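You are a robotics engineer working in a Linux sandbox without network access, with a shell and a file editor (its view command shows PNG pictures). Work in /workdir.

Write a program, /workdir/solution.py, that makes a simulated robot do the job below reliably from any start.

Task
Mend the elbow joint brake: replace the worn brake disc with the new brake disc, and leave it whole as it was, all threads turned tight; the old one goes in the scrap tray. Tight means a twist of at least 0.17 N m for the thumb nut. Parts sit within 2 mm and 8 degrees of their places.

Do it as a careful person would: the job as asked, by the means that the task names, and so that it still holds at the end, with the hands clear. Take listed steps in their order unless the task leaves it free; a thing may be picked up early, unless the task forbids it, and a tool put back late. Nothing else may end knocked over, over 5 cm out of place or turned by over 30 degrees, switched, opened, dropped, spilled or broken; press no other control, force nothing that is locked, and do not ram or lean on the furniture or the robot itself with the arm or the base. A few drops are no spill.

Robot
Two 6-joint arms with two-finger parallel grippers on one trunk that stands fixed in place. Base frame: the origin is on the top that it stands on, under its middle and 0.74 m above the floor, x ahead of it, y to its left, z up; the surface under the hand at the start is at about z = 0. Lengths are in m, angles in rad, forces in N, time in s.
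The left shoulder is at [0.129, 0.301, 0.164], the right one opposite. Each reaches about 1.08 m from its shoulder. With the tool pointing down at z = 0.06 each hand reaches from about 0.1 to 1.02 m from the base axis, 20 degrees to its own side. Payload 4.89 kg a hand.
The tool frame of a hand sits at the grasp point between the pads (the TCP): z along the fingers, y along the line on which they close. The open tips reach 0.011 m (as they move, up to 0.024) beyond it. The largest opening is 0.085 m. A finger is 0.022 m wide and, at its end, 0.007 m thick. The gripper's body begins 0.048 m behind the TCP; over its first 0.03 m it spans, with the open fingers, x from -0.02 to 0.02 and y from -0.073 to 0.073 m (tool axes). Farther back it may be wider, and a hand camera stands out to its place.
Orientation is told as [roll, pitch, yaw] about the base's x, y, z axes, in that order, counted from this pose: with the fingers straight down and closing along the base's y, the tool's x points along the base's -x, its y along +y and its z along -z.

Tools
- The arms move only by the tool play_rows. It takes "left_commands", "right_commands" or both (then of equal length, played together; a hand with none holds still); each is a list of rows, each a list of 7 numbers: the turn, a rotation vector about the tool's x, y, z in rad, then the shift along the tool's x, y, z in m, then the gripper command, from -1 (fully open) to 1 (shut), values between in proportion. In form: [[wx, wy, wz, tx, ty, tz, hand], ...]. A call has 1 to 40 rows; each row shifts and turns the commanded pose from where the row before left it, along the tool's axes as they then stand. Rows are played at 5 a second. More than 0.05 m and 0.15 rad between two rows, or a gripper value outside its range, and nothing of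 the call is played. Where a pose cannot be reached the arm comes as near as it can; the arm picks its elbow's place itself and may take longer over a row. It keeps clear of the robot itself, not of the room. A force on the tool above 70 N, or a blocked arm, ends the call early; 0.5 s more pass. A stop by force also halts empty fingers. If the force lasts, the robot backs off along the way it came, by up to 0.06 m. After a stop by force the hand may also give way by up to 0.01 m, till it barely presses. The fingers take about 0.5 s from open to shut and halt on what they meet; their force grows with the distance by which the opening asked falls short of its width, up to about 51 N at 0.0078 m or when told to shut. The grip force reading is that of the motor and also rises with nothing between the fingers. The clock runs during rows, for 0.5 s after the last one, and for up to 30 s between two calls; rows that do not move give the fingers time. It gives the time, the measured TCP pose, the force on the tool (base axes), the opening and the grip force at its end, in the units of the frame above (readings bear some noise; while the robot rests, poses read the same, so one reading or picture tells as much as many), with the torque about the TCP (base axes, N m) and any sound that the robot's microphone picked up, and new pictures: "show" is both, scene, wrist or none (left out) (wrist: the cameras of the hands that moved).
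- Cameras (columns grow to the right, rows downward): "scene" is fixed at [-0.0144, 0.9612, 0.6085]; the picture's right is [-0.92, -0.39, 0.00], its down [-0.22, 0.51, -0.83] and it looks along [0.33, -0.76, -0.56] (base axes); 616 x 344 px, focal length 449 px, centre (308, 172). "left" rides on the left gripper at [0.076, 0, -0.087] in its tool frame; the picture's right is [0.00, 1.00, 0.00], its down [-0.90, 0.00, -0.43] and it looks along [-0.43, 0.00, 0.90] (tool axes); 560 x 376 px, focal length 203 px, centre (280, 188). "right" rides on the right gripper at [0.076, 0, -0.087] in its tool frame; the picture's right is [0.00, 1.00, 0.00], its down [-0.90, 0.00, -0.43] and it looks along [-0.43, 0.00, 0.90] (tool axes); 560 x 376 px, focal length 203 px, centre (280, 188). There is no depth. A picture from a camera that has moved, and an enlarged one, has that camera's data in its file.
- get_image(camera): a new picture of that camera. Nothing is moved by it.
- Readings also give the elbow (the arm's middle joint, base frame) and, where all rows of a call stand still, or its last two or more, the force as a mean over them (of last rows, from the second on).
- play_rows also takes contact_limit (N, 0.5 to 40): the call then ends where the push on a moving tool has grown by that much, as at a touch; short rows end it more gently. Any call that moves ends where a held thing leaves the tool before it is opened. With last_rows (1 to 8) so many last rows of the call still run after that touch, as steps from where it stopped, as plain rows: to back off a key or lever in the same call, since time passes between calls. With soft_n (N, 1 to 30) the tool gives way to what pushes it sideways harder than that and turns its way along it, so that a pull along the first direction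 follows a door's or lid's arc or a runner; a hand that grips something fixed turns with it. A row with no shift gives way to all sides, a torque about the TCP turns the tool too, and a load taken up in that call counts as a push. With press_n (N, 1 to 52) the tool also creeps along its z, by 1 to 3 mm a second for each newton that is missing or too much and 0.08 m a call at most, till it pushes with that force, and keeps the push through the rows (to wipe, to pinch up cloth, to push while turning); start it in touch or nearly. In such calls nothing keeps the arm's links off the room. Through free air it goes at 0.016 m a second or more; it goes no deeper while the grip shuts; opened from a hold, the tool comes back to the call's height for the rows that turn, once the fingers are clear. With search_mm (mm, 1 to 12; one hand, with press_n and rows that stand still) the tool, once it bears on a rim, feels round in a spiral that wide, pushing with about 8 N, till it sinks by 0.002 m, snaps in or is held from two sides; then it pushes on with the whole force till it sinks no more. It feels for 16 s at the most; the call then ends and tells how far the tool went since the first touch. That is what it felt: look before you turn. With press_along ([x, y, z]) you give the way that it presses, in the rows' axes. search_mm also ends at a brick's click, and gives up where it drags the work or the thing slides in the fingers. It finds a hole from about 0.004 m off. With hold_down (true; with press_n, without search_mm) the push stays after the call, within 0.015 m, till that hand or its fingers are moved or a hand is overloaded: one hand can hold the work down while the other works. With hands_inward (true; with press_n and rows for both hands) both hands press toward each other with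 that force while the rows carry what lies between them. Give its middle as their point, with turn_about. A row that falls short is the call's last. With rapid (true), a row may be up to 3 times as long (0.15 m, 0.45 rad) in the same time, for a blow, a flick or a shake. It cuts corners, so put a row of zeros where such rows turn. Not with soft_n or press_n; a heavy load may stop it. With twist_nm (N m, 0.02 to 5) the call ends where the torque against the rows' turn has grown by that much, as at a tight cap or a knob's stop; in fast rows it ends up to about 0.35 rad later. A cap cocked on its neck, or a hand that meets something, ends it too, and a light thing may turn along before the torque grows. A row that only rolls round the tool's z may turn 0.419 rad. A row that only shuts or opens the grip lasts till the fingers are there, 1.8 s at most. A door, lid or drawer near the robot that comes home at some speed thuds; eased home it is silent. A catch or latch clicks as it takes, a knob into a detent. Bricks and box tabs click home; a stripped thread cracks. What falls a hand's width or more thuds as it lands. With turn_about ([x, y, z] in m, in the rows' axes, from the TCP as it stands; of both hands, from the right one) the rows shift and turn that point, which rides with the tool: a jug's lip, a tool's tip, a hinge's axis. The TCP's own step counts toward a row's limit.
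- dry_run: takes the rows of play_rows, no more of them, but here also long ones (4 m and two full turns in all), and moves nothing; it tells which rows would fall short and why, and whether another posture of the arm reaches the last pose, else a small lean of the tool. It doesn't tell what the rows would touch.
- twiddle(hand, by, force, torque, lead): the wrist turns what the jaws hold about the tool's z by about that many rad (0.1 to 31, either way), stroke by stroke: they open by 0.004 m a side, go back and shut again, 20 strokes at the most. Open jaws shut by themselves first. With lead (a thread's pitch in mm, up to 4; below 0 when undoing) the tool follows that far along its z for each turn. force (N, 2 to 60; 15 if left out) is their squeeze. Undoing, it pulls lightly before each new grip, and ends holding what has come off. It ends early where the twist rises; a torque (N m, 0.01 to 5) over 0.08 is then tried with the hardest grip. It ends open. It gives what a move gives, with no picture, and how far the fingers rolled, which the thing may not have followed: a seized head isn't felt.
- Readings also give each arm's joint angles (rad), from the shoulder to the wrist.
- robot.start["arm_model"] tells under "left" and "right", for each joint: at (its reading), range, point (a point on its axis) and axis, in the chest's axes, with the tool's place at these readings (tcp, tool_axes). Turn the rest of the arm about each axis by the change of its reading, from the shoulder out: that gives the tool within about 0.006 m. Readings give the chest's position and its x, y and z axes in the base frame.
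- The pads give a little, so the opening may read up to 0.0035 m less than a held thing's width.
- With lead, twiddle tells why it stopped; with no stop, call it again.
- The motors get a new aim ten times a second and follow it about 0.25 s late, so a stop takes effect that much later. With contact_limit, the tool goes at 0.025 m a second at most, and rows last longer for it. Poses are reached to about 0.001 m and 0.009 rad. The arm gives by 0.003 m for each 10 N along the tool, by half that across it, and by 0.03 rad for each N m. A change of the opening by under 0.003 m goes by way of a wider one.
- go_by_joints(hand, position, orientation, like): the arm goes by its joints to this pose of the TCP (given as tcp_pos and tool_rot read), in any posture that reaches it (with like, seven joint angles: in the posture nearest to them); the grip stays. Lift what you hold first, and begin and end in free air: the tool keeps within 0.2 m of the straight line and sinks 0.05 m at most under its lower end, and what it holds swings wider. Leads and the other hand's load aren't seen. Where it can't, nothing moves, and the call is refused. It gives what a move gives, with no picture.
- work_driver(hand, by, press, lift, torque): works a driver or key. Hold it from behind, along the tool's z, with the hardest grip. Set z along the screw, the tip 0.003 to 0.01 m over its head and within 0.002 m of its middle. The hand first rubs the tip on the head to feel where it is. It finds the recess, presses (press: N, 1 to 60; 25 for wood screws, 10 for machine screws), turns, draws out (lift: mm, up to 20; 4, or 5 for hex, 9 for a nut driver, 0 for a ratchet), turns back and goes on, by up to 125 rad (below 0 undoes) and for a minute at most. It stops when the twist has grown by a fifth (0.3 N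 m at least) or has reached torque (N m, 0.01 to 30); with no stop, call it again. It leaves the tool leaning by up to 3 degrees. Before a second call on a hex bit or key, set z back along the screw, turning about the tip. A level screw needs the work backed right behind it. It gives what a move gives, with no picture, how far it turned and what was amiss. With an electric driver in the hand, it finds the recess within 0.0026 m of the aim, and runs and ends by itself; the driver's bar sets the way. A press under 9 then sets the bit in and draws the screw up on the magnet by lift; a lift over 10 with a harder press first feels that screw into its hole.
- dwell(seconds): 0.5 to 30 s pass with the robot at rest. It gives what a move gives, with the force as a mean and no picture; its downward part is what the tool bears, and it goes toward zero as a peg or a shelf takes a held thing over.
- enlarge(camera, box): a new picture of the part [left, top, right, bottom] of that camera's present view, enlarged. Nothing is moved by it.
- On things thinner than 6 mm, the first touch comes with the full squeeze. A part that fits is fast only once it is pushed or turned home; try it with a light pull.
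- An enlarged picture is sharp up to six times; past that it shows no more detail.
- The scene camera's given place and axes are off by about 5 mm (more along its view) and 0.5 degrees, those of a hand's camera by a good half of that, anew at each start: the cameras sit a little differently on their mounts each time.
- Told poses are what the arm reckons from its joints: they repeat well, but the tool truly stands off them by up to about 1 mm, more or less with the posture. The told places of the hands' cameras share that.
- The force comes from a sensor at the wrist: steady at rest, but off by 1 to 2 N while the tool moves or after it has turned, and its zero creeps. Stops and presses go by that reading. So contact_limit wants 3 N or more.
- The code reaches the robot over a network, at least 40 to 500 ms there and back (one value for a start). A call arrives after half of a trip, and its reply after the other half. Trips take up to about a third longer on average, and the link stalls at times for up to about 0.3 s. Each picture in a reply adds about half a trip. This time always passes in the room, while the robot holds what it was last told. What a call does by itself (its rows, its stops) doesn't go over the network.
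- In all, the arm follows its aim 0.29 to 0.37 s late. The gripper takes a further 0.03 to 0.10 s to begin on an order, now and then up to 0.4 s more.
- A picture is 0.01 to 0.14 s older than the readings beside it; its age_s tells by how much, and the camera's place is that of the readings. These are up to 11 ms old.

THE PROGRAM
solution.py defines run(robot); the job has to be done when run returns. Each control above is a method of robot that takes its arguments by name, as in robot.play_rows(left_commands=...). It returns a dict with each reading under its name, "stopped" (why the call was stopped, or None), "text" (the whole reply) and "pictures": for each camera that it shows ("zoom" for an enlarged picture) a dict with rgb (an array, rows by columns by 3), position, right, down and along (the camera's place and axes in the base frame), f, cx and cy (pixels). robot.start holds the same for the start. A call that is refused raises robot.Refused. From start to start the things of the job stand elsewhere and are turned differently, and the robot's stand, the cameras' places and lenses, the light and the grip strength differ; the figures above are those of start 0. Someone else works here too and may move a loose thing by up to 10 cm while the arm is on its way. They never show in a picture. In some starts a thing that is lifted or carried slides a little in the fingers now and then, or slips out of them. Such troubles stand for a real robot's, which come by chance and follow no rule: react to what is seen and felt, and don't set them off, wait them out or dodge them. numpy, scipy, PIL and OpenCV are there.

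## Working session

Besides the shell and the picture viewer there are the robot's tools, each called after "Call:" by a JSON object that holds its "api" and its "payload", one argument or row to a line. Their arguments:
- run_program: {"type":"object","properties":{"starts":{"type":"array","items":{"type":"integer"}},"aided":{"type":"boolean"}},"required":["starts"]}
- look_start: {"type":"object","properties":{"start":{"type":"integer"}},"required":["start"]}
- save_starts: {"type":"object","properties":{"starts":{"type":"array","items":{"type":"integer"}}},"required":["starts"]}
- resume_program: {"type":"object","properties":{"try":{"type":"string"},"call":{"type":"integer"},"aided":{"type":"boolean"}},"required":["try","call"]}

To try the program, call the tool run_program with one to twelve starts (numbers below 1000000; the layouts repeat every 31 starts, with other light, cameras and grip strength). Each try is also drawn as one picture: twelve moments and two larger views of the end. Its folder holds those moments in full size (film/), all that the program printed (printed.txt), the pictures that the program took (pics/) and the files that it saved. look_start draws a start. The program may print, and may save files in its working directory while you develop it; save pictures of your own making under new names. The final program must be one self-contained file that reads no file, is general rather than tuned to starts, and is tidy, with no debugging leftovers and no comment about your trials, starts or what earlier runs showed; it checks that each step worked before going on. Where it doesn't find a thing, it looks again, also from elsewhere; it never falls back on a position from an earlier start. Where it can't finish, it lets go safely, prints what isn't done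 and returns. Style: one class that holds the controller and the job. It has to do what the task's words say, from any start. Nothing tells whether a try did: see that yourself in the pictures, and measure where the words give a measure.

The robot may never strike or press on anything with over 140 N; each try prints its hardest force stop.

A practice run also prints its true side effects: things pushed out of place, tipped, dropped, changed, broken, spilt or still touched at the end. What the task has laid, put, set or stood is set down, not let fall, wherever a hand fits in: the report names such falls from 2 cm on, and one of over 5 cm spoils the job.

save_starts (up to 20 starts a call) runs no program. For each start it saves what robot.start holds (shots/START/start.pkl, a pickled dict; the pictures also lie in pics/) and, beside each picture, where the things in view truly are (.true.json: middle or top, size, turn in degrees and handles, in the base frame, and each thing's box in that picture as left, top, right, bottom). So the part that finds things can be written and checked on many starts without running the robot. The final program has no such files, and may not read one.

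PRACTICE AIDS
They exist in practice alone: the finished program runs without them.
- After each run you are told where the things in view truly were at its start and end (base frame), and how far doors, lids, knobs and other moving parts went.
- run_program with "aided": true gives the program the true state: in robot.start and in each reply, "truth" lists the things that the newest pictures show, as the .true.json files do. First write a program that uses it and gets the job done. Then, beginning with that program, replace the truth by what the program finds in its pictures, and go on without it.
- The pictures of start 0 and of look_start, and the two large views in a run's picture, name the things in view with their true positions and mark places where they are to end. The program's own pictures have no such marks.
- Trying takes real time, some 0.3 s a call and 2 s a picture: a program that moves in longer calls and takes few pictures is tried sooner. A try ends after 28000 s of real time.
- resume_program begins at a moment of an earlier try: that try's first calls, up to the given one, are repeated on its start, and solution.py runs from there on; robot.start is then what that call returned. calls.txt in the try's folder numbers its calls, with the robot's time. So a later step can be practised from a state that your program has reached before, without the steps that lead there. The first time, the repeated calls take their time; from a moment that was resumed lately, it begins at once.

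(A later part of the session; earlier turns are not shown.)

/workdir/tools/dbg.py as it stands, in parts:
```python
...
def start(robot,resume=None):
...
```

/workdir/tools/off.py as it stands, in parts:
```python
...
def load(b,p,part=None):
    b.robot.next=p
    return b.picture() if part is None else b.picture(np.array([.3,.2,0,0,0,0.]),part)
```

```bash
cd /workdir && sed -n 860,1320p src/main.py
```

```text
        """Hand poses straight over a part that stands upright, and a cost for each."""
        yaws, cost = np.arange(12) * np.pi / 6, 0.0
        if part is self.magnet or (part.mounted and part is self.worn_disc):
            yaws = np.add.outer((0, np.pi), (0, -0.5, 0.5)).ravel()
            cost = 0.06 * abs(self.wrap(yaws, np.pi))
        return self.compose(part.pose, part.grip * self.Z + np.outer(yaws, self.YAW)), cost

    def righting_grips(self, part, middle, length):
        """Hand poses that pinch a part however it lies; those that hold well and right it cost least."""
        turn, angle, aside, depth = self.grid(np.arange(24) * np.pi / 12, np.arange(36) * np.pi / 18,
                                              np.arange(-3, 4) * 0.003, np.arange(1, 5) * 0.003)
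        poses = self.compose(part.pose, turn * self.YAW, middle, angle * self.LEAN_Y,
                             aside * self.X + (self.finger_tip(part.width) - depth) * self.Z)
        along = np.linspace(-0.5, 0.5, 5) * length
        on_pads = np.minimum(self.FINGER_EDGE - abs(aside + along * np.sin(angle)), depth + along * np.cos(angle))
        hold = np.clip(on_pads / 0.005, 0, 1).mean(axis=1)
        slant = abs(self.frame(poses).apply((0, 1, 0))[:, 2])
        cost = (0.3 * self.best_lean(part, -angle)[1] + 0.25 * (1 - hold)
                + 0.05 * self.tilt(poses) ** 2 + 0.15 * slant)
        usable = (hold > 0.4) & (slant < 0.6) & (self.tilt(poses) < self.LEAN_RANGE[1])
        poses, cost = poses[usable], cost[usable]
        points, radii = self.spheres(poses, part)
        free = (np.minimum(points[..., 2] - 0.0035, self.outside(part, part.pose, points)) - radii).min(axis=1)
        return poses[free > -0.001], cost[free > -0.001]

    def best_lean(self, part, angles):
        """The lean that sets a part held at each angle down nearest to upright, and what is left to do."""
        rests, middle = np.array([0, 0.5, -0.5, 1]) * np.pi, np.mean(self.LEAN_RANGE)
        wanted = self.wrap(rests - angles - middle) + middle
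        leans = np.clip(wanted, *self.LEAN_RANGE)
        short = abs(wanted - leans)
        left = abs(rests) + short * np.where((rests == 0) & (short < part.rights_from), 1, 4) + 0.1 * leans ** 2
        return leans[np.arange(len(leans)), left.argmin(axis=1)], left.min(axis=1)

    def grasp(self, part, hands):
        """Close the first of the hands that can get at the part on it."""
        for hand, pinch in product(hands, part.pinches if part.lost else part.pinches[:1]):
            self.use(hand)
            *line, part.width, part.opening = pinch
            poses, cost = self.righting_grips(part, *line) if part.lost else self.upright_grips(part)
            goal = self.choose(poses, part, cost)
            if goal is not None:
                break
        else:
            raise self.Mishap(f'no hand can get at the {part.name}')
        self.arm.opening = part.opening
        self.travel(self.compose(goal, 0.035 * self.Z))
        if self.hand == 'right' and not (part.mounted or part.lost):
            before, part.pose = part.pose, self.inspect(part, part.pose)
            goal = goal + (part.pose - before) * (self.X + self.Y)
        self.go_down(goal, part)
        self.close_on(part)

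    def go_down(self, goal, part):
        """Bring the open fingers round a part."""
        self.settle(self.compose(goal, 0.03 * self.Z))
        if self.feel_way(goal, 6):
            if self.compose(self.invert(goal), self.tool())[2] > 0.003:
                raise self.Mishap(f'the fingers met something on the way to the {part.name}')
            self.back_off(0.001)

    def close_on(self, part):
        self.set_fingers(0.0)
        if abs(self.reading('grip_width') - part.width) > 0.003:
            raise self.Mishap(f'the fingers did not close on the {part.name}')
        self.held = part
        part.in_hand = self.compose(self.invert(self.tool()), part.pose)
        if abs(part.in_hand[1]) < 0.01:
            part.in_hand[1] = 0

    def lift(self):
        """Draw the held part slowly off what it rests on."""
        part = self.held
        on_joint = self.apart(part.pose, self.joint) < self.brake.radius
        height = max(self.safe_height() * on_joint, self.arm.aim[2] + 0.012)
        part.mounted = False
        if self.feel_way(self.at_height(self.arm.aim, height), 30):
            self.held = None
            self.set_fingers(part.opening)
            if self.apart(part.pose, self.seat_of(part)) < 0.003:
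                part.mounted, part.lost, part.pose = True, False, self.seat_of(part)
            raise self.Mishap(f'the {part.name} does not come off')

    def release(self):
        part, self.held = self.held, None
        part.pose = self.compose(self.tool(), part.in_hand)
        self.set_fingers(part.opening)
        self.back_off(0.035)

    def set_down(self, goal, floor=0.0):
        """Set the held part down gently; the goal is the hand's pose when it touches."""
        part = self.held
        self.travel(goal + 0.012 * self.Z)
        if self.feel_way(goal - 0.012 * self.Z, 4) and self.tool()[2] > goal[2] + 0.0065:
            raise self.Mishap(f'something lies under the {part.name}')
        self.release()
        if not part.lost:
            part.pose = self.at_height(part.pose * (self.X + self.Y + self.YAW), floor)

    def park(self):
        """Set the held part on clear mat near the joint, as upright as the hand can lean it."""
        part = self.held
        x, y = self.grid(*[np.arange(-0.26, 0.27, 0.02)] * 2)
        places = (self.joint + x) * self.X + (self.joint + y) * self.Y
        gap = self.gap(self.placed(np.outer(range(4), (0, 0, 0.02)), places), 0, part).min(axis=1) - part.radius
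        usable = (gap > 0.005) & self.in_reach(places, 'right', 0.04) & self.in_reach(places, 'left', 0.02)
        cost = self.apart(places, self.arm.aim) + 3 * np.maximum((0.08 if part.lost else 0.045) - gap, 0)
        places[:, 5] = self.polar(places)[2]
        rolls = np.outer(np.arange(-3, 4) * np.pi / 4, self.YAW)
        places, cost = (places[usable, None] + rolls).reshape(-1, 6), cost[usable].repeat(len(rolls))
        x, y, z = self.frame(part.in_hand).apply((0, 0, 1))
        for lean in np.outer((*self.best_lean(part, np.arctan2([[x]], z + abs(y)))[0], 0), self.LEAN_Y):
            attitude = self.compose(lean, part.in_hand)
            points, radii = self.spheres(lean[None], part)
            lowest = min(self.heights(part.hull, attitude).min(), (points[..., 2] - radii).min())
            middle = self.compose(attitude, part.height / 2 * self.Z)
            goal = self.choose(self.compose(places, lean - np.r_[middle[:2], lowest, 0, 0, 0]), part, cost)
            if goal is not None:
                return self.set_down(goal)
        raise self.Mishap(f'there is no free place for the {part.name}')

    def make_ready(self, part, hand):
        """See to it that a part just found stands upright on the bench, where this hand can take it."""
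        for _ in range(6):
            if not part.lost and self.in_reach(part.pose, hand):
                return
            self.grasp(part, ('right', 'left'))
            self.lift()
            self.park()
            self.find(part)
        raise self.Mishap(f'the {part.name} does not stay upright')

    def see_in_hand(self):
        """How the held part sits in the fingers, as the camera tells it."""
        part, tool = self.held, self.tool()
        guess = self.compose(tool, part.in_hand)
        cos, sin = np.cos(tool[5]), np.sin(tool[5])
        freedoms = [(0.006 * (cos * self.X + sin * self.Y), 8), (0.007 * self.Z, 7),
                    (0.12 * (cos * self.LEAN_Y - sin * self.LEAN_X), 2),
                    (0.001 * (cos * self.Y - sin * self.X), 0)]
        if part.period:
            freedoms.append((0.1 * self.YAW, 1))
        x, y, _ = self.placed(part.edges[0], part.in_hand[None])[0].T
        in_sight = (abs(y) < part.width / 2 - 0.001) | (x < -0.015)
        picture = self.picture(guess, part)
        pose, share = self.fit([(picture, part.edges[:, in_sight])], guess, freedoms)
        if share < 0.4:
            self.park()
            raise self.Mishap(f'the {part.name} sits badly in the fingers')
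        return self.compose(self.invert(self.tool_in(picture)), pose)

    def bias_in_hand(self):
        """The camera's misjudgement of distance and lean, while the held part is still on the bench."""
        seen, known = self.see_in_hand(), self.held.in_hand
        ray = known[:3] + (0, 0, self.held.height) - self.CAMERA_PLACE
        return np.r_[ray * (seen[2] - known[2]) / ray[2], (seen - known)[3:5], 0]

    # ---------------------------------------------------------------- threads

    def regrip(self, nut, roll, lift):
        """Grip the nut anew with the wrist at this roll, the nut so far above its seat."""
        nut.pose = self.seat_of(nut) + lift * self.Z
        if abs(roll - self.roll(self.arm.aim)) > 0.1:
            self.twist(roll - self.roll(self.arm.aim))
        self.settle(self.rolled(nut.pose, roll, nut.pose[2] + nut.grip))
        self.close_on(nut)

    def ease_grip(self, nut):
        self.held = None
        self.set_fingers(nut.width + 0.009)

    def come_to(self, nut, roll):
        """Bring the open fingers round a nut that is on its thread."""
        self.use('right')
        goal = self.rolled(nut.pose, roll, nut.pose[2] + nut.grip)
        self.arm.opening = nut.opening
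        self.travel(goal + 0.035 * self.Z)
        self.go_down(goal, nut)

    def on_thread(self):
        """Pull lightly on the held nut and feel whether the thread keeps it down."""
        before = self.tool()[2]
        self.rise(0.004, 0.002)
        if self.tool()[2] - before > 0.0025:
            return False
        self.rise(-0.004)
        return True

    def unscrew(self, nut):
        """Turn the nut off its stud, and end holding it."""
        lead = self.THREAD_PITCH * self.ROLL_RANGE / np.pi
        self.come_to(nut, -self.ROLL_RANGE)
        for count in range(12):
            self.regrip(nut, -self.ROLL_RANGE, min(count * lead, self.THREAD_LENGTH))
            self.twist(2 * self.ROLL_RANGE, lead)
            if not self.on_thread():
                return
            self.ease_grip(nut)
        raise self.Mishap(f'the {nut.name} does not come off its thread')

    def start_thread(self, nut, home):
        """Press the held nut on the stud's tip, and turn it about its own axis till the thread has it."""
        self.play(self.path([home + (self.THREAD_LENGTH - 0.002) * self.Z], 0.002))
        turn = -0.14 * (self.YAW + self.THREAD_PITCH / (2 * np.pi) * self.Z)
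        self.play([self.compose(nut.in_hand, turn, self.invert(nut.in_hand))] * 38)
        self.rise(0.002)
        if not self.on_thread():
            raise self.Mishap(f'the {nut.name} has not taken the thread')

    def turn_on(self, nut, angle, lift):
        """One stroke clockwise with the hardest grip; tell the twist that it ended with."""
        self.regrip(nut, angle / 2, lift)
        self.twist(-angle, -self.THREAD_PITCH * angle / (2 * np.pi))
        loaded = self.reading('torque')[2]
        self.ease_grip(nut)
        return loaded - self.reading('torque')[2]

    def screw_down(self, nut):
        """Turn the nut on till the pads slip on it, and measure that twist a few times."""
        lead = self.THREAD_PITCH * self.ROLL_RANGE / np.pi
        for count in range(1, 13):
            lift = max(self.THREAD_LENGTH - count * lead, 0)
            if self.turn_on(nut, 2 * self.ROLL_RANGE, lift) > 0.7 * self.TIGHT:
                if np.mean([self.turn_on(nut, 0.8, lift) for _ in range(3)]) > self.TIGHT:
                    return
        raise self.Mishap(f'the {nut.name} does not get tight')

    # ---------------------------------------------------------------- the job

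    def measure_joint(self, part, views):
        """Look at the joint from several sides; this also trues the camera."""
        self.use('right')
        guess = self.joint if part is self.brake else part.pose
        pictures = self.look_from([self.rolled(guess, *view) for view in views], guess, part)
        if len(pictures) < 2:
            raise self.Mishap('the joint is out of reach')
        self.joint = self.at_height(self.calibrate(part, pictures, guess), 0)
        for other in (*self.parts, self.housing):
            if other.mounted:
                other.pose, other.seat_yaw = self.seat_of(other), self.joint[5]

    def remove(self, part):
        """Take a part off the joint and stand it on the bench."""
        if part.mounted and not self.held:
            if part in self.nuts:
                self.unscrew(part)
            else:
                self.grasp(part, ('right',))
        if self.held:
            self.lift()
            self.park()
        if part.lost:
            self.find(part)
            self.make_ready(part, 'right')

    def over_tray(self, leans):
        """A hand pose that puts the worn disc on the tray's floor, leaning outward if it must."""
        disc, heading = self.worn_disc, self.polar(self.tray.pose)[2]
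        outward = np.sin(heading) * self.LEAN_X - np.cos(heading) * self.LEAN_Y
        for lean in leans:
            floor = self.at_height(self.tray.pose * (1 - self.YAW), self.tray.floor + disc.radius * abs(lean))
            places = floor + lean * outward + np.outer(heading + np.arange(-1, 2) * np.pi / 2, self.YAW)
            goal = self.choose(self.compose(places, disc.grip * self.Z), disc)
            if goal is not None:
                return goal
        return None

    def scrap(self, disc):
        """Lay the disc in the tray, with whichever hand reaches it, and see it lie there."""
        leans = {'right': (0, 0.1, 0.2), 'left': (0, -0.15, -0.3)}
        for _ in range(4):
            if self.held:
                self.park()
            if not disc.mounted:
                self.find(disc)
            self.find(self.tray)
            if self.apart(disc.pose, self.tray.pose) < 0.035 and not disc.fell:
                return
            disc.fell = False
            hand = 'left' if self.over_tray(leans['right']) is None else 'right'
            if not disc.mounted:
                self.make_ready(disc, hand)
            self.grasp(disc, (hand,))
            self.lift()
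            goal = self.over_tray(leans[hand])
            if goal is None:
                raise self.Mishap('the scrap tray is out of reach')
            self.set_down(goal, self.tray.floor)
        raise self.Mishap('the worn disc does not come to lie in the scrap tray')

    def measure_shaft(self):
        self.use('right')
        self.arm.opening = self.WIDE_OPEN
        self.travel(self.rolled(self.joint, 0, 0.125))
        self.new_disc.seat_yaw = self.inspect(self.shaft, self.joint)[5]

    def line_up(self, part):
        """The seat of the held part, turned as it was, or so that the fingers pass the studs."""
        seat = self.seat_of(part)
        if part in self.nuts:
            return self.rolled(seat, self.ROLL_RANGE - 0.1 + part.in_hand[5], part.seat)
        turns = np.arange(0, 2 * np.pi - 0.01, part.period or np.pi / 6)
        seats = seat + np.outer(part.seat_yaw - seat[5] + turns, self.YAW)
        hands = self.compose(seats, self.invert(part.in_hand))
        off = self.wrap(hands[:, 5] - seat[5], np.pi) if part is self.new_disc else self.wrap(turns)
        roll = abs(self.roll(hands))
        return seats[np.argmin(abs(off) + 0.1 * roll + 10 * (roll > self.ROLL_RANGE))]

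    def put_on(self, part):
        """Carry a loose part to the joint and lower it till it bears; tell the hand's pose when home."""
        if self.held:
            self.park()
        self.find(part)
        self.make_ready(part, 'right')
        self.grasp(part, ('right',))
        bias = self.bias_in_hand()
        self.lift()
        seat = self.line_up(part)
        self.travel(self.at_height(self.compose(seat, self.invert(part.in_hand)), self.safe_height()))
        part.in_hand = self.see_in_hand() - bias
        home = self.compose(seat, self.invert(part.in_hand))
        self.settle(home + (self.BRAKE_HEIGHT + 0.005 - part.seat) * self.Z)
        self.feel_way(home - 0.004 * self.Z, 4 if part in self.nuts else 10)
        return home

    def mount(self, part):
        """Fit the disc, the magnet or the cover, and see that it sits on its seat."""
        home = self.put_on(part)
        if self.tool()[2] < home[2] + 0.008:
            self.feel_way(home - 0.008 * self.Z, 25 if part is self.cover else 10)
        if self.tool()[2] > home[2] + 0.002:
            self.lift()
            raise self.Mishap(f'the {part.name} does not go on')
        self.release()
        self.check_seat(part)
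        part.mounted, part.pose = True, self.seat_of(part)

    def fasten(self, nut):
        """Screw a nut on and tighten it."""
        if nut.mounted:
            self.come_to(nut, self.ROLL_RANGE)
        else:
            home = self.put_on(nut)
            if self.tool()[2] > home[2] + self.THREAD_LENGTH + 0.005:
                raise self.Mishap(f'the {nut.name} does not go on its stud')
            self.start_thread(nut, home)
            nut.mounted, nut.pose = True, self.seat_of(nut)
            self.ease_grip(nut)
        self.screw_down(nut)
        self.set_fingers(nut.opening)
        self.rise(0.035)
        self.check_seat(nut)

    def check_seat(self, part):
        seat = self.seat_of(part)
        if self.apart(self.inspect(part, seat), seat) > 0.0015:
            raise self.Mishap(f'the {part.name} is off its seat')

    def attempt(self, step, *arguments):
        """Do a step, going over it again after a mishap, with a closer look at its part."""
        self.mishap_poses = []
        for tries_left in reversed(range(8)):
            try:
                return step(*arguments)
            except self.Mishap as mishap:
                print(f'{step.__name__}: {mishap}')
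                if not tries_left:
                    raise
                self.mishap_poses.append(self.tool())
                for part in arguments[:1]:
                    part.lost = not part.mounted
                if not self.held:
                    self.set_fingers(self.reading('grip_width') + 0.012)

    def steps(self):
        yield 'look over the bench', self.survey
        yield 'find the cover', self.measure_joint, self.cover, ((-2.1, 0.19), (0, 0.19), (2.1, 0.19))
        yield 'take off the cover', self.remove, self.cover
        yield 'find the brake', self.measure_joint, self.brake, (
            (0, 0.22), (-2.6, 0.17), (-2.6, 0.135), (-0.9, 0.135), (0.9, 0.135), (2.6, 0.135))
        for part in (*self.nuts, self.magnet):
            yield f'take off the {part.name}', self.remove, part
        yield 'put the worn disc in the scrap tray', self.scrap, self.worn_disc
        yield 'find the shaft', self.measure_shaft
        for part in (self.new_disc, self.magnet):
            yield f'fit the {part.name}', self.mount, part
        for nut in self.nuts:
            yield f'screw on the {nut.name}', self.fasten, nut
        yield 'fit the cover', self.mount, self.cover

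    def let_go(self):
        """Leave nothing in the hand, and take it clear of the work."""
        if self.held:
            try:
                self.park()
            except self.Mishap:
                if self.held:
                    self.feel_way(self.at_height(self.arm.aim, 0.01), 4)
                    self.release()
        self.withdraw()

    def run(self):
        steps = list(self.steps())
        try:
            while steps:
                self.attempt(*steps[0][1:])
                steps.pop(0)
        except (self.Mishap, self.robot.Refused) as trouble:
            print(f'Stopped: {trouble}. Not done: ' + '; '.join(step[0] for step in steps))
        try:
            self.attempt(self.let_go)
        except (self.Mishap, self.robot.Refused) as trouble:
            print(f'Not done: take the hands clear ({trouble})')


def run(robot):
    BrakeRepair(robot).run()
```

```bash
cd /workdir && cat tools/dbg.py && cat tools/ed.py && cat tools/rep.sh && cat tools/cases.py && cat tools/tv.py && ls runs | tail -30
```

```text
import pickle, traceback, time, os, re
class Dbg(BrakeRepair):
    LOG=None
    def log(s,*a):
        if Dbg.LOG is None: Dbg.LOG=open('log.txt','w')
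        print(*a,file=Dbg.LOG); Dbg.LOG.flush()
    n=0
    def who(s,k=2):
        return '/'.join([f.name for f in traceback.extract_stack()[:-2] if f.name not in('run','attempt','<module>','play','wrapped','fit_upright','fit','look_from','feel_way','call','picture')][-k:])
    def call(s,control,**a):
        r=super().call(control,**a); s.n+=1
        if control in('play_rows','twiddle'):
            h=s.hand; rows=np.array(a.get(h+'_commands',[[0]*7])); o=' '.join(f'{k[:5]}={v}' for k,v in a.items() if 'commands' not in k)
            ex=[re.sub(r'\(\w+ hand\): |; the commanded pose.*|the force on the tool changed by as much as was asked','',l)[:150] for l in r['text'].split('\n') if not l.startswith(('left_','right_','chest','time_s','right joints allow','left joints allow'))]
            t=s.tool(); f=lambda v,d:','.join(f'{x:.{d}f}' for x in v)
            s.log(f" {s.n} t{r['time_s']:.0f} {h[0]} {s.who()} n{len(rows)} {o} p={f(t[:3]*1000,1)} r={f(t[3:],3)} F={f(r[h+'_force'],0)} Tz={r[h+'_torque'][2]} w={r[h+'_grip_width']*1000:.1f}",*ex)
        return r
    def can_reach(s,g):
        s.n+=1; r=super().can_reach(g)
        if not r: s.log('   unreachable',np.round(g,3).tolist())
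        return r
    def picture(s,pose=None,part=None,*a):
        p=super().picture(pose,part,*a); p['part']=part; p['n']=s.n; s.pics.append({**{k:v for k,v in p.items() if k not in('tones','colour','slopes','part')},'name':part and part.name,'pose':pose,'err':s.camera_error.copy(),'mat':s.mat_colour,'tool':s.tool(),'truth':s.readings.get('truth'),'who':s.who(1),'held':s.held and s.held.name,'in_hand':s.held and s.held.in_hand})
        return p
    def true(s,part,pose):
        key={'cover':'cover','magnet':'magnet','worn disc':'worn','new disc':'new brake','scrap tray':'scrap tray'}.get(part.name,'nut' if 'nut' in part.name else 'zzz')
        T=[t for t in s.readings.get('truth') or [] if key in t['name'] and 'centre' in t]
        return min(T,key=lambda t:np.hypot(*(np.array(t['centre'][:2])-pose[:2]))) if T else None
    def truth(s,part,pose):
        t=s.true(part,pose)
        return f"TRUE {t['centre']} y{t.get('yaw')} t{t.get('tilt')} {t.get('foot_top_z')}" if t else ''
    def overlay(s,picture,edges,pose,text,name):
        im=picture['rgb'].copy()
        for u in s.outline(picture,edges,pose[None])[0][0]:
            if abs(u).max()<3000: cv2.circle(im,tuple(int(x) for x in np.round(u*16)),16,(255,0,255),-1,cv2.LINE_AA,4)
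        cv2.putText(im,text,(4,18),0,.6,(255,0,0),2)
        cv2.imwrite(f"fit_{picture['n']:04d}_{name}.jpg",im[...,::-1])
    def fit(s,sights,guess,freedoms):
        pose,share=super().fit(sights,guess,freedoms)
        picture,edges=sights[0]; part=picture.get('part')
        if part is not None and len(sights)==1:
            who=s.who(1)
            s.log(f"   FIT {picture['n']} {who} {part.name} {np.round(pose[:3]*1000,1).tolist()} {np.round(np.degrees(pose[3:]),1).tolist()} d={np.round((pose-guess)[:3]*1000,1).tolist()} share {share:.2f}",s.truth(part,pose))
            s.overlay(picture,edges,pose,f"{picture['n']} {who} {part.name} {share:.2f}",who)
        return pose,share
    def fit_any_way(s,pictures,part,place):
        t=time.process_time(); pose,share=super().fit_any_way(pictures,part,place); mid=s.compose(pose,part.height/2*s.Z)
        s.log(f"   ANY {pictures[0]['n']} {part.name} from {np.round(place[:3]*1000).tolist()} mid {np.round(mid[:3]*1000,1).tolist()} tilt {np.degrees(s.tilt(pose)):.0f} share {share:.2f} {time.process_time()-t:.1f}s",s.truth(part,mid))
        for p in pictures: s.overlay(p,s.in_sight(p,part,part.rims,pose),pose,f"{p['n']} any {part.name} {share:.2f}",'any')
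        return pose,share
    def calibrate(s,part,pictures,guess):
        p=super().calibrate(part,pictures,guess); s.log('   CAL',part.name,np.round(p*1000,2).tolist(),np.round(s.camera_error*1000,2).tolist()); return p
    def see_in_hand(s):
        was=s.held.in_hand.copy(); seen=super().see_in_hand()
        s.log('   INHAND',s.held.name,'was',np.round(was[:3]*1000,2).tolist(),np.round(np.degrees(was[3:]),1).tolist(),'seen',np.round(seen[:3]*1000,2).tolist(),np.round(np.degrees(seen[3:]),1).tolist()); return seen
    def close_on(s,part):
        try: super().close_on(part)
        finally:
            if part.lost: s.log(f"   PINCH {part.name} w={s.reading('grip_width')*1000:.1f}/{part.width*1000:.1f} hand tilt {np.degrees(s.tilt(s.tool())):.0f} room {s.room(s.tool()[None],part)[0]*1000:.0f}")
    def release(s):
        part=s.held; super().release()
        if part.lost: s.log(f"   LAID {part.name} tilt {np.degrees(s.tilt(part.pose)):.0f} hand {np.degrees(s.tilt(s.tool())):.0f} low {s.heights(part.hull,part.pose).min()*1000:.1f} at {np.round(s.compose(part.pose,part.height/2*s.Z)[:2]*1000).tolist()}")
    def turn_on(s,nut,angle,lift):
        r=super().turn_on(nut,angle,lift); s.log(f'   TWIST {r:.2f}',s.truth(nut,nut.pose)); return r
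    def attempt(s,step,*a):
        s.log('STEP',step.__name__,[getattr(x,'name','') for x in a],'call',s.n)
        s.save(s.n)
        def wrapped(*a):
            s.save(s.n)
            try: return step(*a)
            except s.Mishap as e: s.log('MISHAP call',s.n,e); raise
        wrapped.__name__=step.__name__
        r=super().attempt(wrapped,*a); s.done+=1; return r
    done=0
    plan=None; drops=0
    def lift(s):
        s.plan=None
        if INJECT and s.drops<MAXDROPS and s.who(1)!='make_ready' and s.rng.random()<INJECT.get(s.held.name.split()[-1],0):
            s.plan=s.rng.choice(['lift','travel','feel_way'],p=[.12,.8,.08])
        super().lift()
    def play(s,steps,**o):
        names=[f.name for f in traceback.extract_stack()[-4:-1]]
        hit=s.held and s.plan and len(steps)>3 and (names[-1]=='travel' if s.plan=='travel' else names[-1]=='feel_way' and (names[-2]=='lift')==(s.plan=='lift'))
        if not hit: return super().play(steps,**o)
        s.plan=None; s.drops+=1; k=int(s.rng.integers(max(1,len(steps)//(2 if o else 9)),len(steps)))
        part=s.held; rows=s.commands(steps[:k]+[steps[k]]*2); key=list(rows)[0]
        for r in rows[key][k:]: r[6]=max(1-2*(part.width+.012)/s.WIDE_OPEN,-1)
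        if o:
            for r in rows[key][k:]: r[:6]=[0]*6
        s.call('play_rows',**{key:rows[key][-40:]}) if len(rows[key])<=40 else (s.call('play_rows',**{key:rows[key][:-40]}),s.call('play_rows',**{key:rows[key][-40:]}))
        s.arm.aim=s.tool(); s.held=None; part.pose,part.fell=s.compose(s.tool(),part.in_hand),True
        s.call('dwell',seconds=2)
        s.log('DROP',part.name,'from joint',np.round((part.pose-s.joint)[:3]*1000).tolist(),s.truth(part,part.pose))
        raise s.Mishap(f'(induced) the {part.name} slipped')
    def save(s,n):
        st={k:v for k,v in s.__dict__.items() if k not in('robot','readings','pics','states','rng')}
        s.states[n]=pickle.dumps(st)
    def steps(s): return list(super().steps())[s.done:]
def start(robot,resume=None):
    if resume:
        run_,n=resume; st=pickle.loads(pickle.load(open(f'/workdir/runs/{run_}/states.pkl','rb'))[n])
        d=Dbg.__new__(Dbg); d.robot=robot; d.readings=dict(robot.start); d.describe_parts()
        new={k:v for k,v in d.__dict__.items() if isinstance(v,SimpleNamespace)}; newnuts=d.nuts
        d.__dict__.update(st)
        for old,fresh in [(st[k],v) for k,v in new.items()]+list(zip(st['nuts'],newnuts)):
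            old.__dict__.update({k:v for k,v in fresh.__dict__.items() if k not in('pose','mounted','lost','in_hand','fell','width','opening') or k not in old.__dict__})
    else: d=Dbg(robot)
    d.pics=[]; d.states={}; d.rng=np.random.default_rng(int(robot.start['pictures']['right']['rgb'].astype(int).sum())+SEED if 'right' in robot.start.get('pictures',{}) else SEED)
    return d
def finish(d):
    d.save(d.n); pickle.dump(d.pics,open('pics.pkl','wb')); pickle.dump(d.states,open('states.pkl','wb'))
RESUME=None; INJECT=None; MAXDROPS=4; SEED=0
def run(robot):
    d=start(robot,RESUME)
    try: d.run()
    finally: finish(d)
s=open('/workdir/src/main.py').read()
def rep(a,b,n=1):
    global s
    assert s.count(a)==n,(a,s.count(a)); s=s.replace(a,b)
def between(a,b,new):
    global s
    i=s.index(a); j=s.index(b,i); s=s[:i]+new+s[j:]
def save():
    open('/workdir/src/main.py','w').write(s)
    open('/workdir/solution.py','w').write(s+open('/workdir/tools/dbg.py').read())
#!/bin/bash
for d in "$@"; do echo "== $d $(grep -c . $d/calls.txt) calls"; grep -E "^(MISHAP|DROP)|ANY|PINCH|LAID" $d/log.txt | grep -v induced | sed 's/thumb nut/nut/; s/ from \[[^]]*\] mid/ mid/; s/ from joint \[[^]]*\].*//; s/\.0\([],]\)/\1/g; s/ \[[^]]*\]$//; s/ y-\?[0-9.]* t/ t/; s/ [0-9.]*s TRUE/ T/' | cut -c1-${W:-130} | tail -n +${F:-1} | head -${N:-14}; done
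# collect groups of close-ups taken by find_lying, with the truth
import sys,glob; sys.path[:0]=['tools','.']
import pickle,numpy as np,cv2
out=[]
for run in sorted(sum([glob.glob('runs/'+g) for g in sys.argv[1:]],[])):
    P=pickle.load(open(run+'/pics.pkl','rb')); groups=[]
    for p in P:
        if p['who']=='find_lying' and p['name']:
            if groups and np.allclose(groups[-1][-1]['pose'],p['pose']) and p['n']-groups[-1][-1]['n']<6: groups[-1].append(p)
            else: groups.append([p])
    seen=[]
    for g in groups:
        name=g[0]['name']; key={'cover':'cover','magnet':'magnet','worn disc':'worn','new disc':'new brake'}.get(name,'nut')
        T=[t for p in g for t in p['truth'] or [] if key in t['name'] and 'centre' in t]
        if not T: continue
        t=min(T,key=lambda t:np.hypot(*(np.array(t['centre'][:2])-g[0]['pose'][:2])))
        d=np.hypot(*(np.array(t['centre'][:2])-g[0]['pose'][:2]))
        if d>(.06 if key=='cover' else .035) or any(np.linalg.norm(np.subtract(t['centre'],s))<.003 for s in seen): continue
        seen.append(t['centre'])
        out.append(dict(run=run.split('/')[1],n=g[0]['n'],name=name,centre=t['centre'],tilt=t.get('tilt'),yaw=t.get('yaw'),place=g[0]['pose'],pics=[{k:v for k,v in p.items() if k!='truth'} for p in g]))
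        print(len(out)-1,out[-1]['run'],g[0]['n'],len(g),name,t['centre'],t.get('tilt'),t.get('yaw'),'d=%.0f'%(d*1000))
pickle.dump(out,open('v/cases.pkl','wb'))
import sys,time; sys.path[:0]=['tools','.']
from nutdim import *
from multiprocessing import Pool
C=pickle.load(open(sys.argv[1],'rb'))
def setup(c):
    b=BrakeRepair.__new__(BrakeRepair); b.describe_parts(); b.map=None; b.hand='right'; b.arms={'right':SimpleNamespace(offsets=[])}
    b.box=lambda *a:None; b.tool_in=lambda q:np.zeros(6); b.told_tool=lambda:np.zeros(6); pics=[]
    for p in c['pics']:
        b.mat_colour=p['mat']; b.camera_error=p['err']; b.call=lambda *a,**k:{'pictures':{'zoom':p}}; pics.append(b.picture(None,b.cover))
    part=[p for p in b.parts if p.name==c['name']][0]; part.lost=True
    return b,pics,part
def one(k):
    c=C[k]; b,pics,part=setup(c); place=c['place']; t=time.process_time()
    floors=np.arange(max(place[2]-.03,-.004),place[2]+.03,.003)
    cs=b.candidates(part,pics,place,part.radius+.04,floors)
    if not cs: return f"{k} {c['name']} no candidate"
    pose,share=b.fit_any_way(pics,part,cs[0][0]); mid=b.compose(pose,part.height/2*b.Z)
    ax=lambda p:b.frame(p).apply((0,0,1))
    others=[s for p,s in getattr(b,'FITS',[]) if ax(p)@ax(pose)<.95 or np.linalg.norm(p[:3]-pose[:3])>.004]
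    ims=[]
    for p in pics[:2]:
        im=p['rgb'].copy()
        for E in (part.rims,)+((part.edges,) if part is b.magnet else ()):
          for u in b.outline(p,b.in_sight(p,part,E,pose),pose[None])[0][0]:
            if abs(u).max()<3000: cv2.circle(im,tuple(int(x) for x in np.round(u*16)),20,(255,0,255),-1,cv2.LINE_AA,4)
        cv2.putText(im,f'{k} {share:.2f}',(4,22),0,.8,(255,0,0),2); ims.append(im)
    cv2.imwrite(f'v/case{k}.png',np.hstack(ims)[...,::-1])
    e=(mid[:3]-c['centre'])*1000; bad=np.linalg.norm(e)>3 or abs(np.degrees(b.tilt(pose))-c['tilt'])>6
    return f"{k:2d} {c['name'][-9:]:9s} t{c['tilt']:3d} got {np.degrees(b.tilt(pose)):3.0f} e={np.round(e,1).tolist()} start={np.round((cs[0][0][:3]+(0,0,part.height/2)-c['centre'])*1000).astype(int).tolist()} {cs[0][1]:.2f} share {share:.2f} next {max(others,default=0):.2f} {time.process_time()-t:.0f}s {'BAD' if bad else ''}"
if __name__=='__main__':
    cv2.setNumThreads(1)
    ks=[int(a) for a in sys.argv[2:]] or range(len(C))
    with Pool(2) as p:
        for l in p.imap(one,ks): print(l)
020_start0
021_start1
021_start13
021_start17
021_start3
021_start5
021_start8
022_start10
022_start11
022_start12
022_start14
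022_start15
022_start17
022_start2
022_start4
022_start5
022_start6
022_start7
022_start9
023_start0
024_start10
024_start12
024_start14
024_start16
024_start18
024_start19
024_start4
024_start6
024_start7
024_start9
```

```bash
cd /workdir && grep -n "MISHAP" runs/024_start18/log.txt | head -12; echo; awk '$1>=212 && $1<=232' runs/024_start18/log.txt | cut -c1-330; grep -n "ANY\|PINCH\|LAID" runs/024_start18/log.txt | cut -c1-200 | head
```

```text
99:MISHAP call 113 (induced) the first thumb nut slipped
164:MISHAP call 194 (induced) the second thumb nut slipped
175:MISHAP call 222 the right arm fell short of its pose: out of reach
187:MISHAP call 251 the right arm fell short of its pose: out of reach
200:MISHAP call 281 the right arm fell short of its pose: out of reach
213:MISHAP call 311 the right arm fell short of its pose: out of reach
226:MISHAP call 341 the right arm fell short of its pose: out of reach
237:MISHAP call 369 the right arm fell short of its pose: out of reach
272:MISHAP call 438 the right arm fell short of its pose: out of reach

 212 t399 r find_lying/travel n12  p=330.1,311.4,170.5 r=0.001,-0.004,1.048 F=1,-2,1 Tz=-0.01 w=85.3
 215 t403 r find_lying/travel n12  p=329.9,311.4,170.0 r=0.001,-0.003,-0.529 F=2,-6,4 Tz=-0.06 w=85.3
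 218 t409 r find_lying/travel n23  p=329.7,311.6,170.2 r=0.001,0.002,2.618 F=-0,0,-0 Tz=-0.01 w=85.3
 222 t426 r grasp/travel n27  p=315.5,332.1,138.4 r=-0.523,-0.315,-0.534 F=4,-5,3 Tz=-0.1 w=38.4 right hand out of reach, approached as far as the arm can: row 24 (row 24: joint 3 at its end (1 is at the shoulder); short by 0.003 m and 0.105 rad)
 223 t427 r _run_code/set_fingers n1  p=315.5,331.9,138.2 r=-0.523,-0.316,-0.533 F=3,-4,2 Tz=-0.08 w=50.4
 228 t432 r find_lying/travel n13  p=329.2,311.5,170.2 r=-0.001,-0.002,1.051 F=0,-1,1 Tz=-0.03 w=85.3
 231 t436 r find_lying/travel n12  p=329.0,311.9,170.4 r=-0.004,-0.000,-0.522 F=2,-5,4 Tz=-0.05 w=85.3
107:   ANY 132 first thumb nut from [306.0, 114.0, -4.0] mid [305.2, 113.1, 7.4] tilt 1 share 0.62 11.8s TRUE [0.305, 0.114, 0.008] y-72.0 t0 [0.0, 0.015]
172:   ANY 213 second thumb nut from [328.0, 312.0, -4.0] mid [328.8, 312.0, 6.9] tilt 179 share 0.65 9.6s TRUE [0.329, 0.313, 0.008] y5.0 t180 [0.0, 0.015]
183:   ANY 241 second thumb nut from [329.0, 313.0, -4.0] mid [328.9, 312.0, 6.8] tilt 179 share 0.63 8.8s TRUE [0.329, 0.313, 0.008] y5.0 t180 [0.0, 0.015]
195:   ANY 270 second thumb nut from [329.0, 313.0, -4.0] mid [329.0, 312.0, 7.1] tilt 179 share 0.66 9.7s TRUE [0.329, 0.313, 0.008] y5.0 t180 [0.0, 0.015]
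208:   ANY 300 second thumb nut from [329.0, 313.0, -4.0] mid [328.8, 312.1, 6.7] tilt 179 share 0.61 9.3s TRUE [0.329, 0.313, 0.008] y5.0 t180 [0.0, 0.015]
221:   ANY 330 second thumb nut from [329.0, 313.0, -4.0] mid [328.8, 312.0, 7.4] tilt 179 share 0.67 11.0s TRUE [0.329, 0.313, 0.008] y5.0 t180 [0.0, 0.015]
234:   ANY 360 second thumb nut from [329.0, 311.0, -4.0] mid [328.9, 312.0, 7.1] tilt 179 share 0.61 9.4s TRUE [0.329, 0.313, 0.008] y5.0 t180 [0.0, 0.015]
245:   ANY 388 second thumb nut from [329.0, 312.0, -4.0] mid [328.8, 312.0, 7.0] tilt 179 share 0.59 9.9s TRUE [0.329, 0.313, 0.008] y5.0 t180 [0.0, 0.015]
256:   PINCH second thumb nut w=22.8/22.8 hand tilt 1 room 3
263:   LAID second thumb nut tilt 180 hand 0 low 0.1 at [343.0, 344.0]
```

```bash
cd /workdir && grep -n "MISHAP" runs/024_start7/log.txt | cut -c1-200| head -24; echo; awk '$1>=655 && $1<=668' runs/024_start7/log.txt | cut -c1-330; sed -n 660,665p runs/024_start7/calls.txt | cut -c1-300
```

```text
25:MISHAP call 35 (induced) the cover slipped
46:MISHAP call 81 the cover slipped out of the fingers
249:MISHAP call 380 (induced) the magnet slipped
296:MISHAP call 463 (induced) the new disc slipped
316:MISHAP call 499 (induced) the new disc slipped
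401:MISHAP call 623 the first thumb nut slipped out of the fingers
424:MISHAP call 663 the right arm fell short of its pose: out of reach
509:MISHAP call 747 the first thumb nut is not to be seen
594:MISHAP call 831 the first thumb nut is not to be seen
679:MISHAP call 915 the first thumb nut is not to be seen
764:MISHAP call 999 the first thumb nut is not to be seen
849:MISHAP call 1083 the first thumb nut is not to be seen
934:MISHAP call 1167 the first thumb nut is not to be seen
937:MISHAP call 1168 the right arm fell short of its pose: out of reach
940:MISHAP call 1170 the right arm fell short of its pose: out of reach
943:MISHAP call 1172 the right arm fell short of its pose: out of reach
946:MISHAP call 1174 the right arm fell short of its pose: out of reach
949:MISHAP call 1176 the right arm fell short of its pose: out of reach
952:MISHAP call 1178 the right arm fell short of its pose: out of reach

 655 t1134 r grasp/go_down n8 conta=6 p=314.8,336.9,27.6 r=-0.443,-0.259,-1.054 F=-0,-0,-0 Tz=0.02 w=37.9
 656 t1136 r close_on/set_fingers n1  p=314.6,336.8,27.6 r=-0.441,-0.263,-1.045 F=-0,-0,0 Tz=0.02 w=22.8
 657 t1137 r lift/lift n4 conta=30 p=314.7,337.2,39.3 r=-0.441,-0.263,-1.045 F=1,0,-1 Tz=-0.08 w=22.8
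 659 t1142 r set_down/travel n19  p=170.9,224.7,54.9 r=-0.977,0.384,1.196 F=7,-4,-4 Tz=-0.86 w=22.8
 660 t1144 r set_down/travel n6 conta=8 p=171.2,224.3,31.8 r=-0.979,0.383,1.196 F=-0,-1,0 Tz=-0.01 w=22.8
 661 t1146 r park/set_down n7 conta=4 p=170.9,224.3,21.6 r=-0.978,0.386,1.195 F=-0,0,0 Tz=0.02 w=22.8 stopped in row 5 
 662 t1147 r release/set_fingers n1  p=170.9,224.3,21.6 r=-0.978,0.386,1.195 F=0,0,-0 Tz=-0.02 w=37.6
 663 t1148 r release/back_off n3  p=176.2,237.8,30.2 r=-0.974,0.383,1.195 F=-0,-1,-1 Tz=-0.02 w=37.6 right hand out of reach, approached as far as the arm can: row 2 (row 2: joint 3 at its end (1 is at the shoulder); short by 0.007 m and 0.0 rad)
 664 t1149 r _run_code/set_fingers n1  p=176.2,237.5,30.1 r=-0.976,0.384,1.195 F=-0,-0,-1 Tz=-0.02 w=49.6
660 1144.0 s play_rows
661 1145.8 s play_rows
662 1147.0 s play_rows
663 1148.2 s play_rows
664 1149.4 s play_rows
665 1149.6 s dry_run
```

```bash
cd /workdir && ls shots | head -30; python - <<'E'
import pickle,numpy as np
s=pickle.load(open('shots/0/start.pkl','rb'))
for h in ('right','left'):
    m=s['arm_model'][h]
    for k,v in m.items(): print(h,k,np.round(v,3).tolist() if not isinstance(v,str) else v)
print(s['chest position'])
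E
grep -n "unreach" runs/024_start7/log.txt | sed -n 1,6p; awk '$1>=662 && $1<=670' runs/024_start7/log.txt | cut -c1-200; sed -n 930,960p runs/024_start7/log.txt | cut -c1-330
```

```text
0
1
10
11
12
13
14
15
16
17
18
19
2
3
4
5
6
7
8
9
right at [0.738, 0.168, 0.0, 1.524, 1.691, 1.57, 0.738]
right range [[-2.967, 2.967], [-1.658, 1.955], [0.0, 0.0], [0.035, 2.862], [-1.152, 4.765], [-2.967, 2.967], [-3.054, 3.054]]
right point [[0.06, -0.42, 0.0], [-0.033, -0.318, 0.0], [-0.033, -0.318, 0.0], [0.108, -0.367, 0.419], [0.396, -0.105, 0.372], [0.31, -0.011, 0.372], [0.384, 0.056, 0.272]]
right axis [[0.0, 0.0, 1.0], [-0.672, 0.74, 0.0], [0.0, 0.0, 0.0], [-0.672, 0.74, 0.0], [0.672, -0.74, 0.0], [-0.74, -0.672, 0.0], [-0.0, 0.0, -1.0]]
426:   unreachable [0.166, 0.212, 0.17, 0.0, 0.0, 1.196]
427:   unreachable [0.166, 0.212, 0.17, 0.0, 0.0, 0.146]
428:   unreachable [0.166, 0.212, 0.17, 0.0, 0.0, 2.246]
429:   unreachable [0.166, 0.212, 0.17, -0.0, -0.0, -2.988]
430:   unreachable [0.188, 0.268, 0.17, 0.0, 0.0, 1.196]
431:   unreachable [0.226, 0.221, 0.17, 0.0, 0.0, -1.429]
 662 t1147 r release/set_fingers n1  p=170.9,224.3,21.6 r=-0.978,0.386,1.195 F=0,0,-0 Tz=-0.02 w=37.6
 663 t1148 r release/back_off n3  p=176.2,237.8,30.2 r=-0.974,0.383,1.195 F=-0,-1,-1 Tz=-0.02 w=37.6 right hand out of reach, approached as far as the arm can: row 2 (row 2: joint 3 at its end (1 is a
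 664 t1149 r _run_code/set_fingers n1  p=176.2,237.5,30.1 r=-0.976,0.384,1.195 F=-0,-0,-1 Tz=-0.02 w=49.6
   unreachable [0.2, 0.3, 0.28, 0.0, 0.0, -1.2]
   unreachable [0.42, 0.1, 0.36, 0.0, 0.0, 0.6]
   unreachable [0.24, 0.12, 0.36, 0.0, 0.0, 2.8]
   unreachable [0.36, 0.26, 0.3, 0.0, 0.0, 2.2]
MISHAP call 1167 the first thumb nut is not to be seen
STEP let_go [] call 1167
 1168 t1269 r withdraw/travel n14  p=175.2,236.6,52.5 r=-0.970,0.381,1.195 F=-0,-0,-1 Tz=-0.03 w=85.2 right hand out of reach, approached as far as the arm can: row 1 (row 1: joint 3 at its end (1 is at the shoulder); short by 0.012 m and 0.0 rad)
MISHAP call 1168 the right arm fell short of its pose: out of reach
 1169 t1270 r _run_code/set_fingers n1  p=175.3,236.6,52.6 r=-0.970,0.381,1.195 F=-0,-0,-1 Tz=-0.03 w=85.2
 1170 t1271 r withdraw/travel n13  p=175.0,234.3,73.2 r=-0.967,0.383,1.194 F=0,-1,-1 Tz=-0.12 w=85.2 right hand out of reach, approached as far as the arm can: row 1 (row 1: joint 3 at its end (1 is at the shoulder); short by 0.021 m and 0.0 rad)
MISHAP call 1170 the right arm fell short of its pose: out of reach
 1171 t1272 r _run_code/set_fingers n1  p=175.1,234.5,73.1 r=-0.967,0.383,1.194 F=0,-1,-1 Tz=-0.06 w=85.2
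 1172 t1273 r withdraw/travel n13  p=174.7,232.4,93.3 r=-0.961,0.380,1.194 F=0,0,-1 Tz=-0.07 w=85.2 right hand out of reach, approached as far as the arm can: row 1 (row 1: joint 3 at its end (1 is at the shoulder); short by 0.011 m and 0.0 rad)
MISHAP call 1172 the right arm fell short of its pose: out of reach
 1173 t1274 r _run_code/set_fingers n1  p=174.8,232.3,92.4 r=-0.962,0.381,1.194 F=1,-0,-1 Tz=-0.09 w=85.2
 1174 t1275 r withdraw/travel n12  p=174.8,230.9,103.9 r=-0.961,0.380,1.194 F=0,-0,-1 Tz=-0.03 w=85.2 right hand out of reach, approached as far as the arm can: row 1 (row 1: joint 3 at its end (1 is at the shoulder); short by 0.029 m and 0.0 rad)
MISHAP call 1174 the right arm fell short of its pose: out of reach
 1175 t1276 r _run_code/set_fingers n1  p=174.8,231.0,104.0 r=-0.959,0.379,1.194 F=-0,-0,-1 Tz=-0.03 w=85.2
 1176 t1277 r withdraw/travel n12  p=174.5,229.1,113.9 r=-0.958,0.379,1.194 F=0,-0,-2 Tz=-0.06 w=85.2 right hand out of reach, approached as far as the arm can: row 1 (row 1: joint 3 at its end (1 is at the shoulder); short by 0.02 m and 0.0 rad)
MISHAP call 1176 the right arm fell short of its pose: out of reach
 1177 t1278 r _run_code/set_fingers n1  p=174.4,229.1,113.8 r=-0.958,0.379,1.194 F=1,-0,-2 Tz=-0.1 w=85.2
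 1178 t1279 r withdraw/travel n12  p=173.5,227.7,123.5 r=-0.955,0.380,1.193 F=0,0,-2 Tz=-0.01 w=85.2 right hand out of reach, approached as far as the arm can: row 1 (row 1: joint 3 at its end (1 is at the shoulder); short by 0.01 m and 0.0 rad)
MISHAP call 1178 the right arm fell short of its pose: out of reach
 1179 t1280 r _run_code/set_fingers n1  p=173.6,227.7,123.5 r=-0.955,0.380,1.193 F=-0,0,-2 Tz=0.0 w=85.2
 1180 t1284 r withdraw/travel n12  p=395.2,-76.0,349.0 r=0.009,0.002,0.518 F=-4,1,-1 Tz=-0.08 w=85.2Traceback (most recent call last):
  File "<stdin>", line 5, in <module>
    return _wrapfunc(a, 'round', decimals=decimals, out=out)
    return _wrapit(obj, method, *args, **kwds)
    result = getattr(arr, method)(*args, **kwds)
numpy._core._exceptions._UFuncOutputCastingError: Cannot cast ufunc 'multiply' output from dtype('float64') to dtype('bool') with casting rule 'same_kind'
```

```bash
cd /workdir && grep -n "MISHAP\|^STEP\|DROP" runs/024_start16/log.txt | cut -c1-160| head -24; echo; awk '$1>=325 && $1<=358' runs/024_start16/log.txt | cut -c1-250
```

```text
1:STEP survey [] call 0
9:STEP measure_joint ['cover', ''] call 17
17:STEP remove ['cover'] call 26
23:MISHAP call 32 the cover slipped out of the fingers
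51:STEP measure_joint ['brake', ''] call 93
65:STEP remove ['first thumb nut'] call 111
125:STEP remove ['second thumb nut'] call 171
183:STEP remove ['magnet'] call 229
195:STEP scrap ['worn disc'] call 242
207:DROP worn disc from joint [-9.0, 43.0, 104.0] TRUE [0.273, 0.275, 0.058] y-90.0 t0 [0.05, 0.066]
208:MISHAP call 262 (induced) the worn disc slipped
254:MISHAP call 353 the right arm fell short of its pose: stopped in row 3 (left hand): the arm was blocked (arm near the other arm); the commanded pose is now 
288:MISHAP call 386 the worn disc is not to be seen
322:MISHAP call 419 the worn disc is not to be seen
356:MISHAP call 452 the worn disc is not to be seen
390:MISHAP call 485 the worn disc is not to be seen
424:MISHAP call 518 the worn disc is not to be seen
458:MISHAP call 551 the worn disc is not to be seen
459:STEP let_go [] call 551
461:MISHAP call 552 the right arm fell short of its pose: out of reach
464:MISHAP call 554 the right arm fell short of its pose: out of reach
467:MISHAP call 556 the right arm fell short of its pose: out of reach
470:MISHAP call 558 the right arm fell short of its pose: out of reach
473:MISHAP call 560 the right arm fell short of its pose: out of reach

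 326 t608 r find_lying/travel n16  p=293.4,373.7,170.9 r=0.004,0.001,1.122 F=2,1,1 Tz=-0.01 w=85.3
 329 t612 r find_lying/travel n12  p=293.9,373.8,170.7 r=0.002,0.001,2.695 F=-1,-1,-1 Tz=-0.01 w=85.3
 332 t619 r find_lying/travel n27  p=294.1,373.6,170.3 r=-0.001,0.002,-0.983 F=5,5,6 Tz=-0.07 w=85.3
 335 t635 r grasp/travel n18  p=294.6,375.4,134.9 r=0.004,0.003,1.400 F=1,0,0 Tz=0.0 w=46.4
 336 t639 r grasp/travel n17 conta=8 p=295.0,376.0,69.8 r=0.004,0.001,1.398 F=-0,0,0 Tz=-0.01 w=46.4
 338 t641 r go_down/settle n1  p=294.7,375.0,65.8 r=0.004,0.001,1.398 F=0,0,1 Tz=0.0 w=46.4
 339 t642 r go_down/settle n1  p=294.9,375.5,63.8 r=-0.001,-0.005,1.398 F=-0,0,1 Tz=0.0 w=46.4
 340 t645 r grasp/go_down n8 conta=6 p=294.7,375.2,33.8 r=-0.001,-0.005,1.398 F=0,-0,0 Tz=0.0 w=46.4
 341 t647 r close_on/set_fingers n1  p=294.9,375.3,34.2 r=0.001,-0.007,1.398 F=-0,-0,0 Tz=0.0 w=28.1
 342 t648 r lift/lift n4 conta=30 p=295.2,375.5,46.5 r=0.001,-0.005,1.398 F=-0,1,-1 Tz=-0.02 w=28.1
 344 t651 r set_down/travel n9  p=217.8,448.9,138.7 r=-0.004,-0.004,1.236 F=0,1,-1 Tz=0.01 w=28.1
 345 t657 r set_down/travel n23 conta=8 p=218.0,448.4,49.2 r=-0.004,-0.004,1.236 F=0,-0,-0 Tz=0.0 w=28.1
 346 t659 r scrap/set_down n7 conta=4 p=218.0,448.3,38.4 r=-0.004,-0.004,1.236 F=0,-0,0 Tz=0.01 w=28.1 stopped in row 6 
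 347 t660 r release/set_fingers n1  p=218.0,448.2,38.4 r=-0.004,-0.004,1.236 F=0,-0,-0 Tz=0.0 w=46.0
 348 t662 r release/back_off n3  p=218.2,448.7,73.1 r=-0.004,-0.004,1.236 F=0,-0,-1 Tz=-0.02 w=46.0
 353 t664 r find_standing/travel n21  p=218.6,449.2,97.1 r=-0.002,-0.005,1.236 F=0,0,1 Tz=-0.01 w=85.3 stops so far: 1 stopped in row 3 the arm was blocked (arm near the other arm)
 354 t665 r _run_code/set_fingers n1  p=218.5,448.9,95.5 r=-0.004,-0.004,1.236 F=1,0,-0 Tz=0.0 w=84.8 stops so far: 1
```

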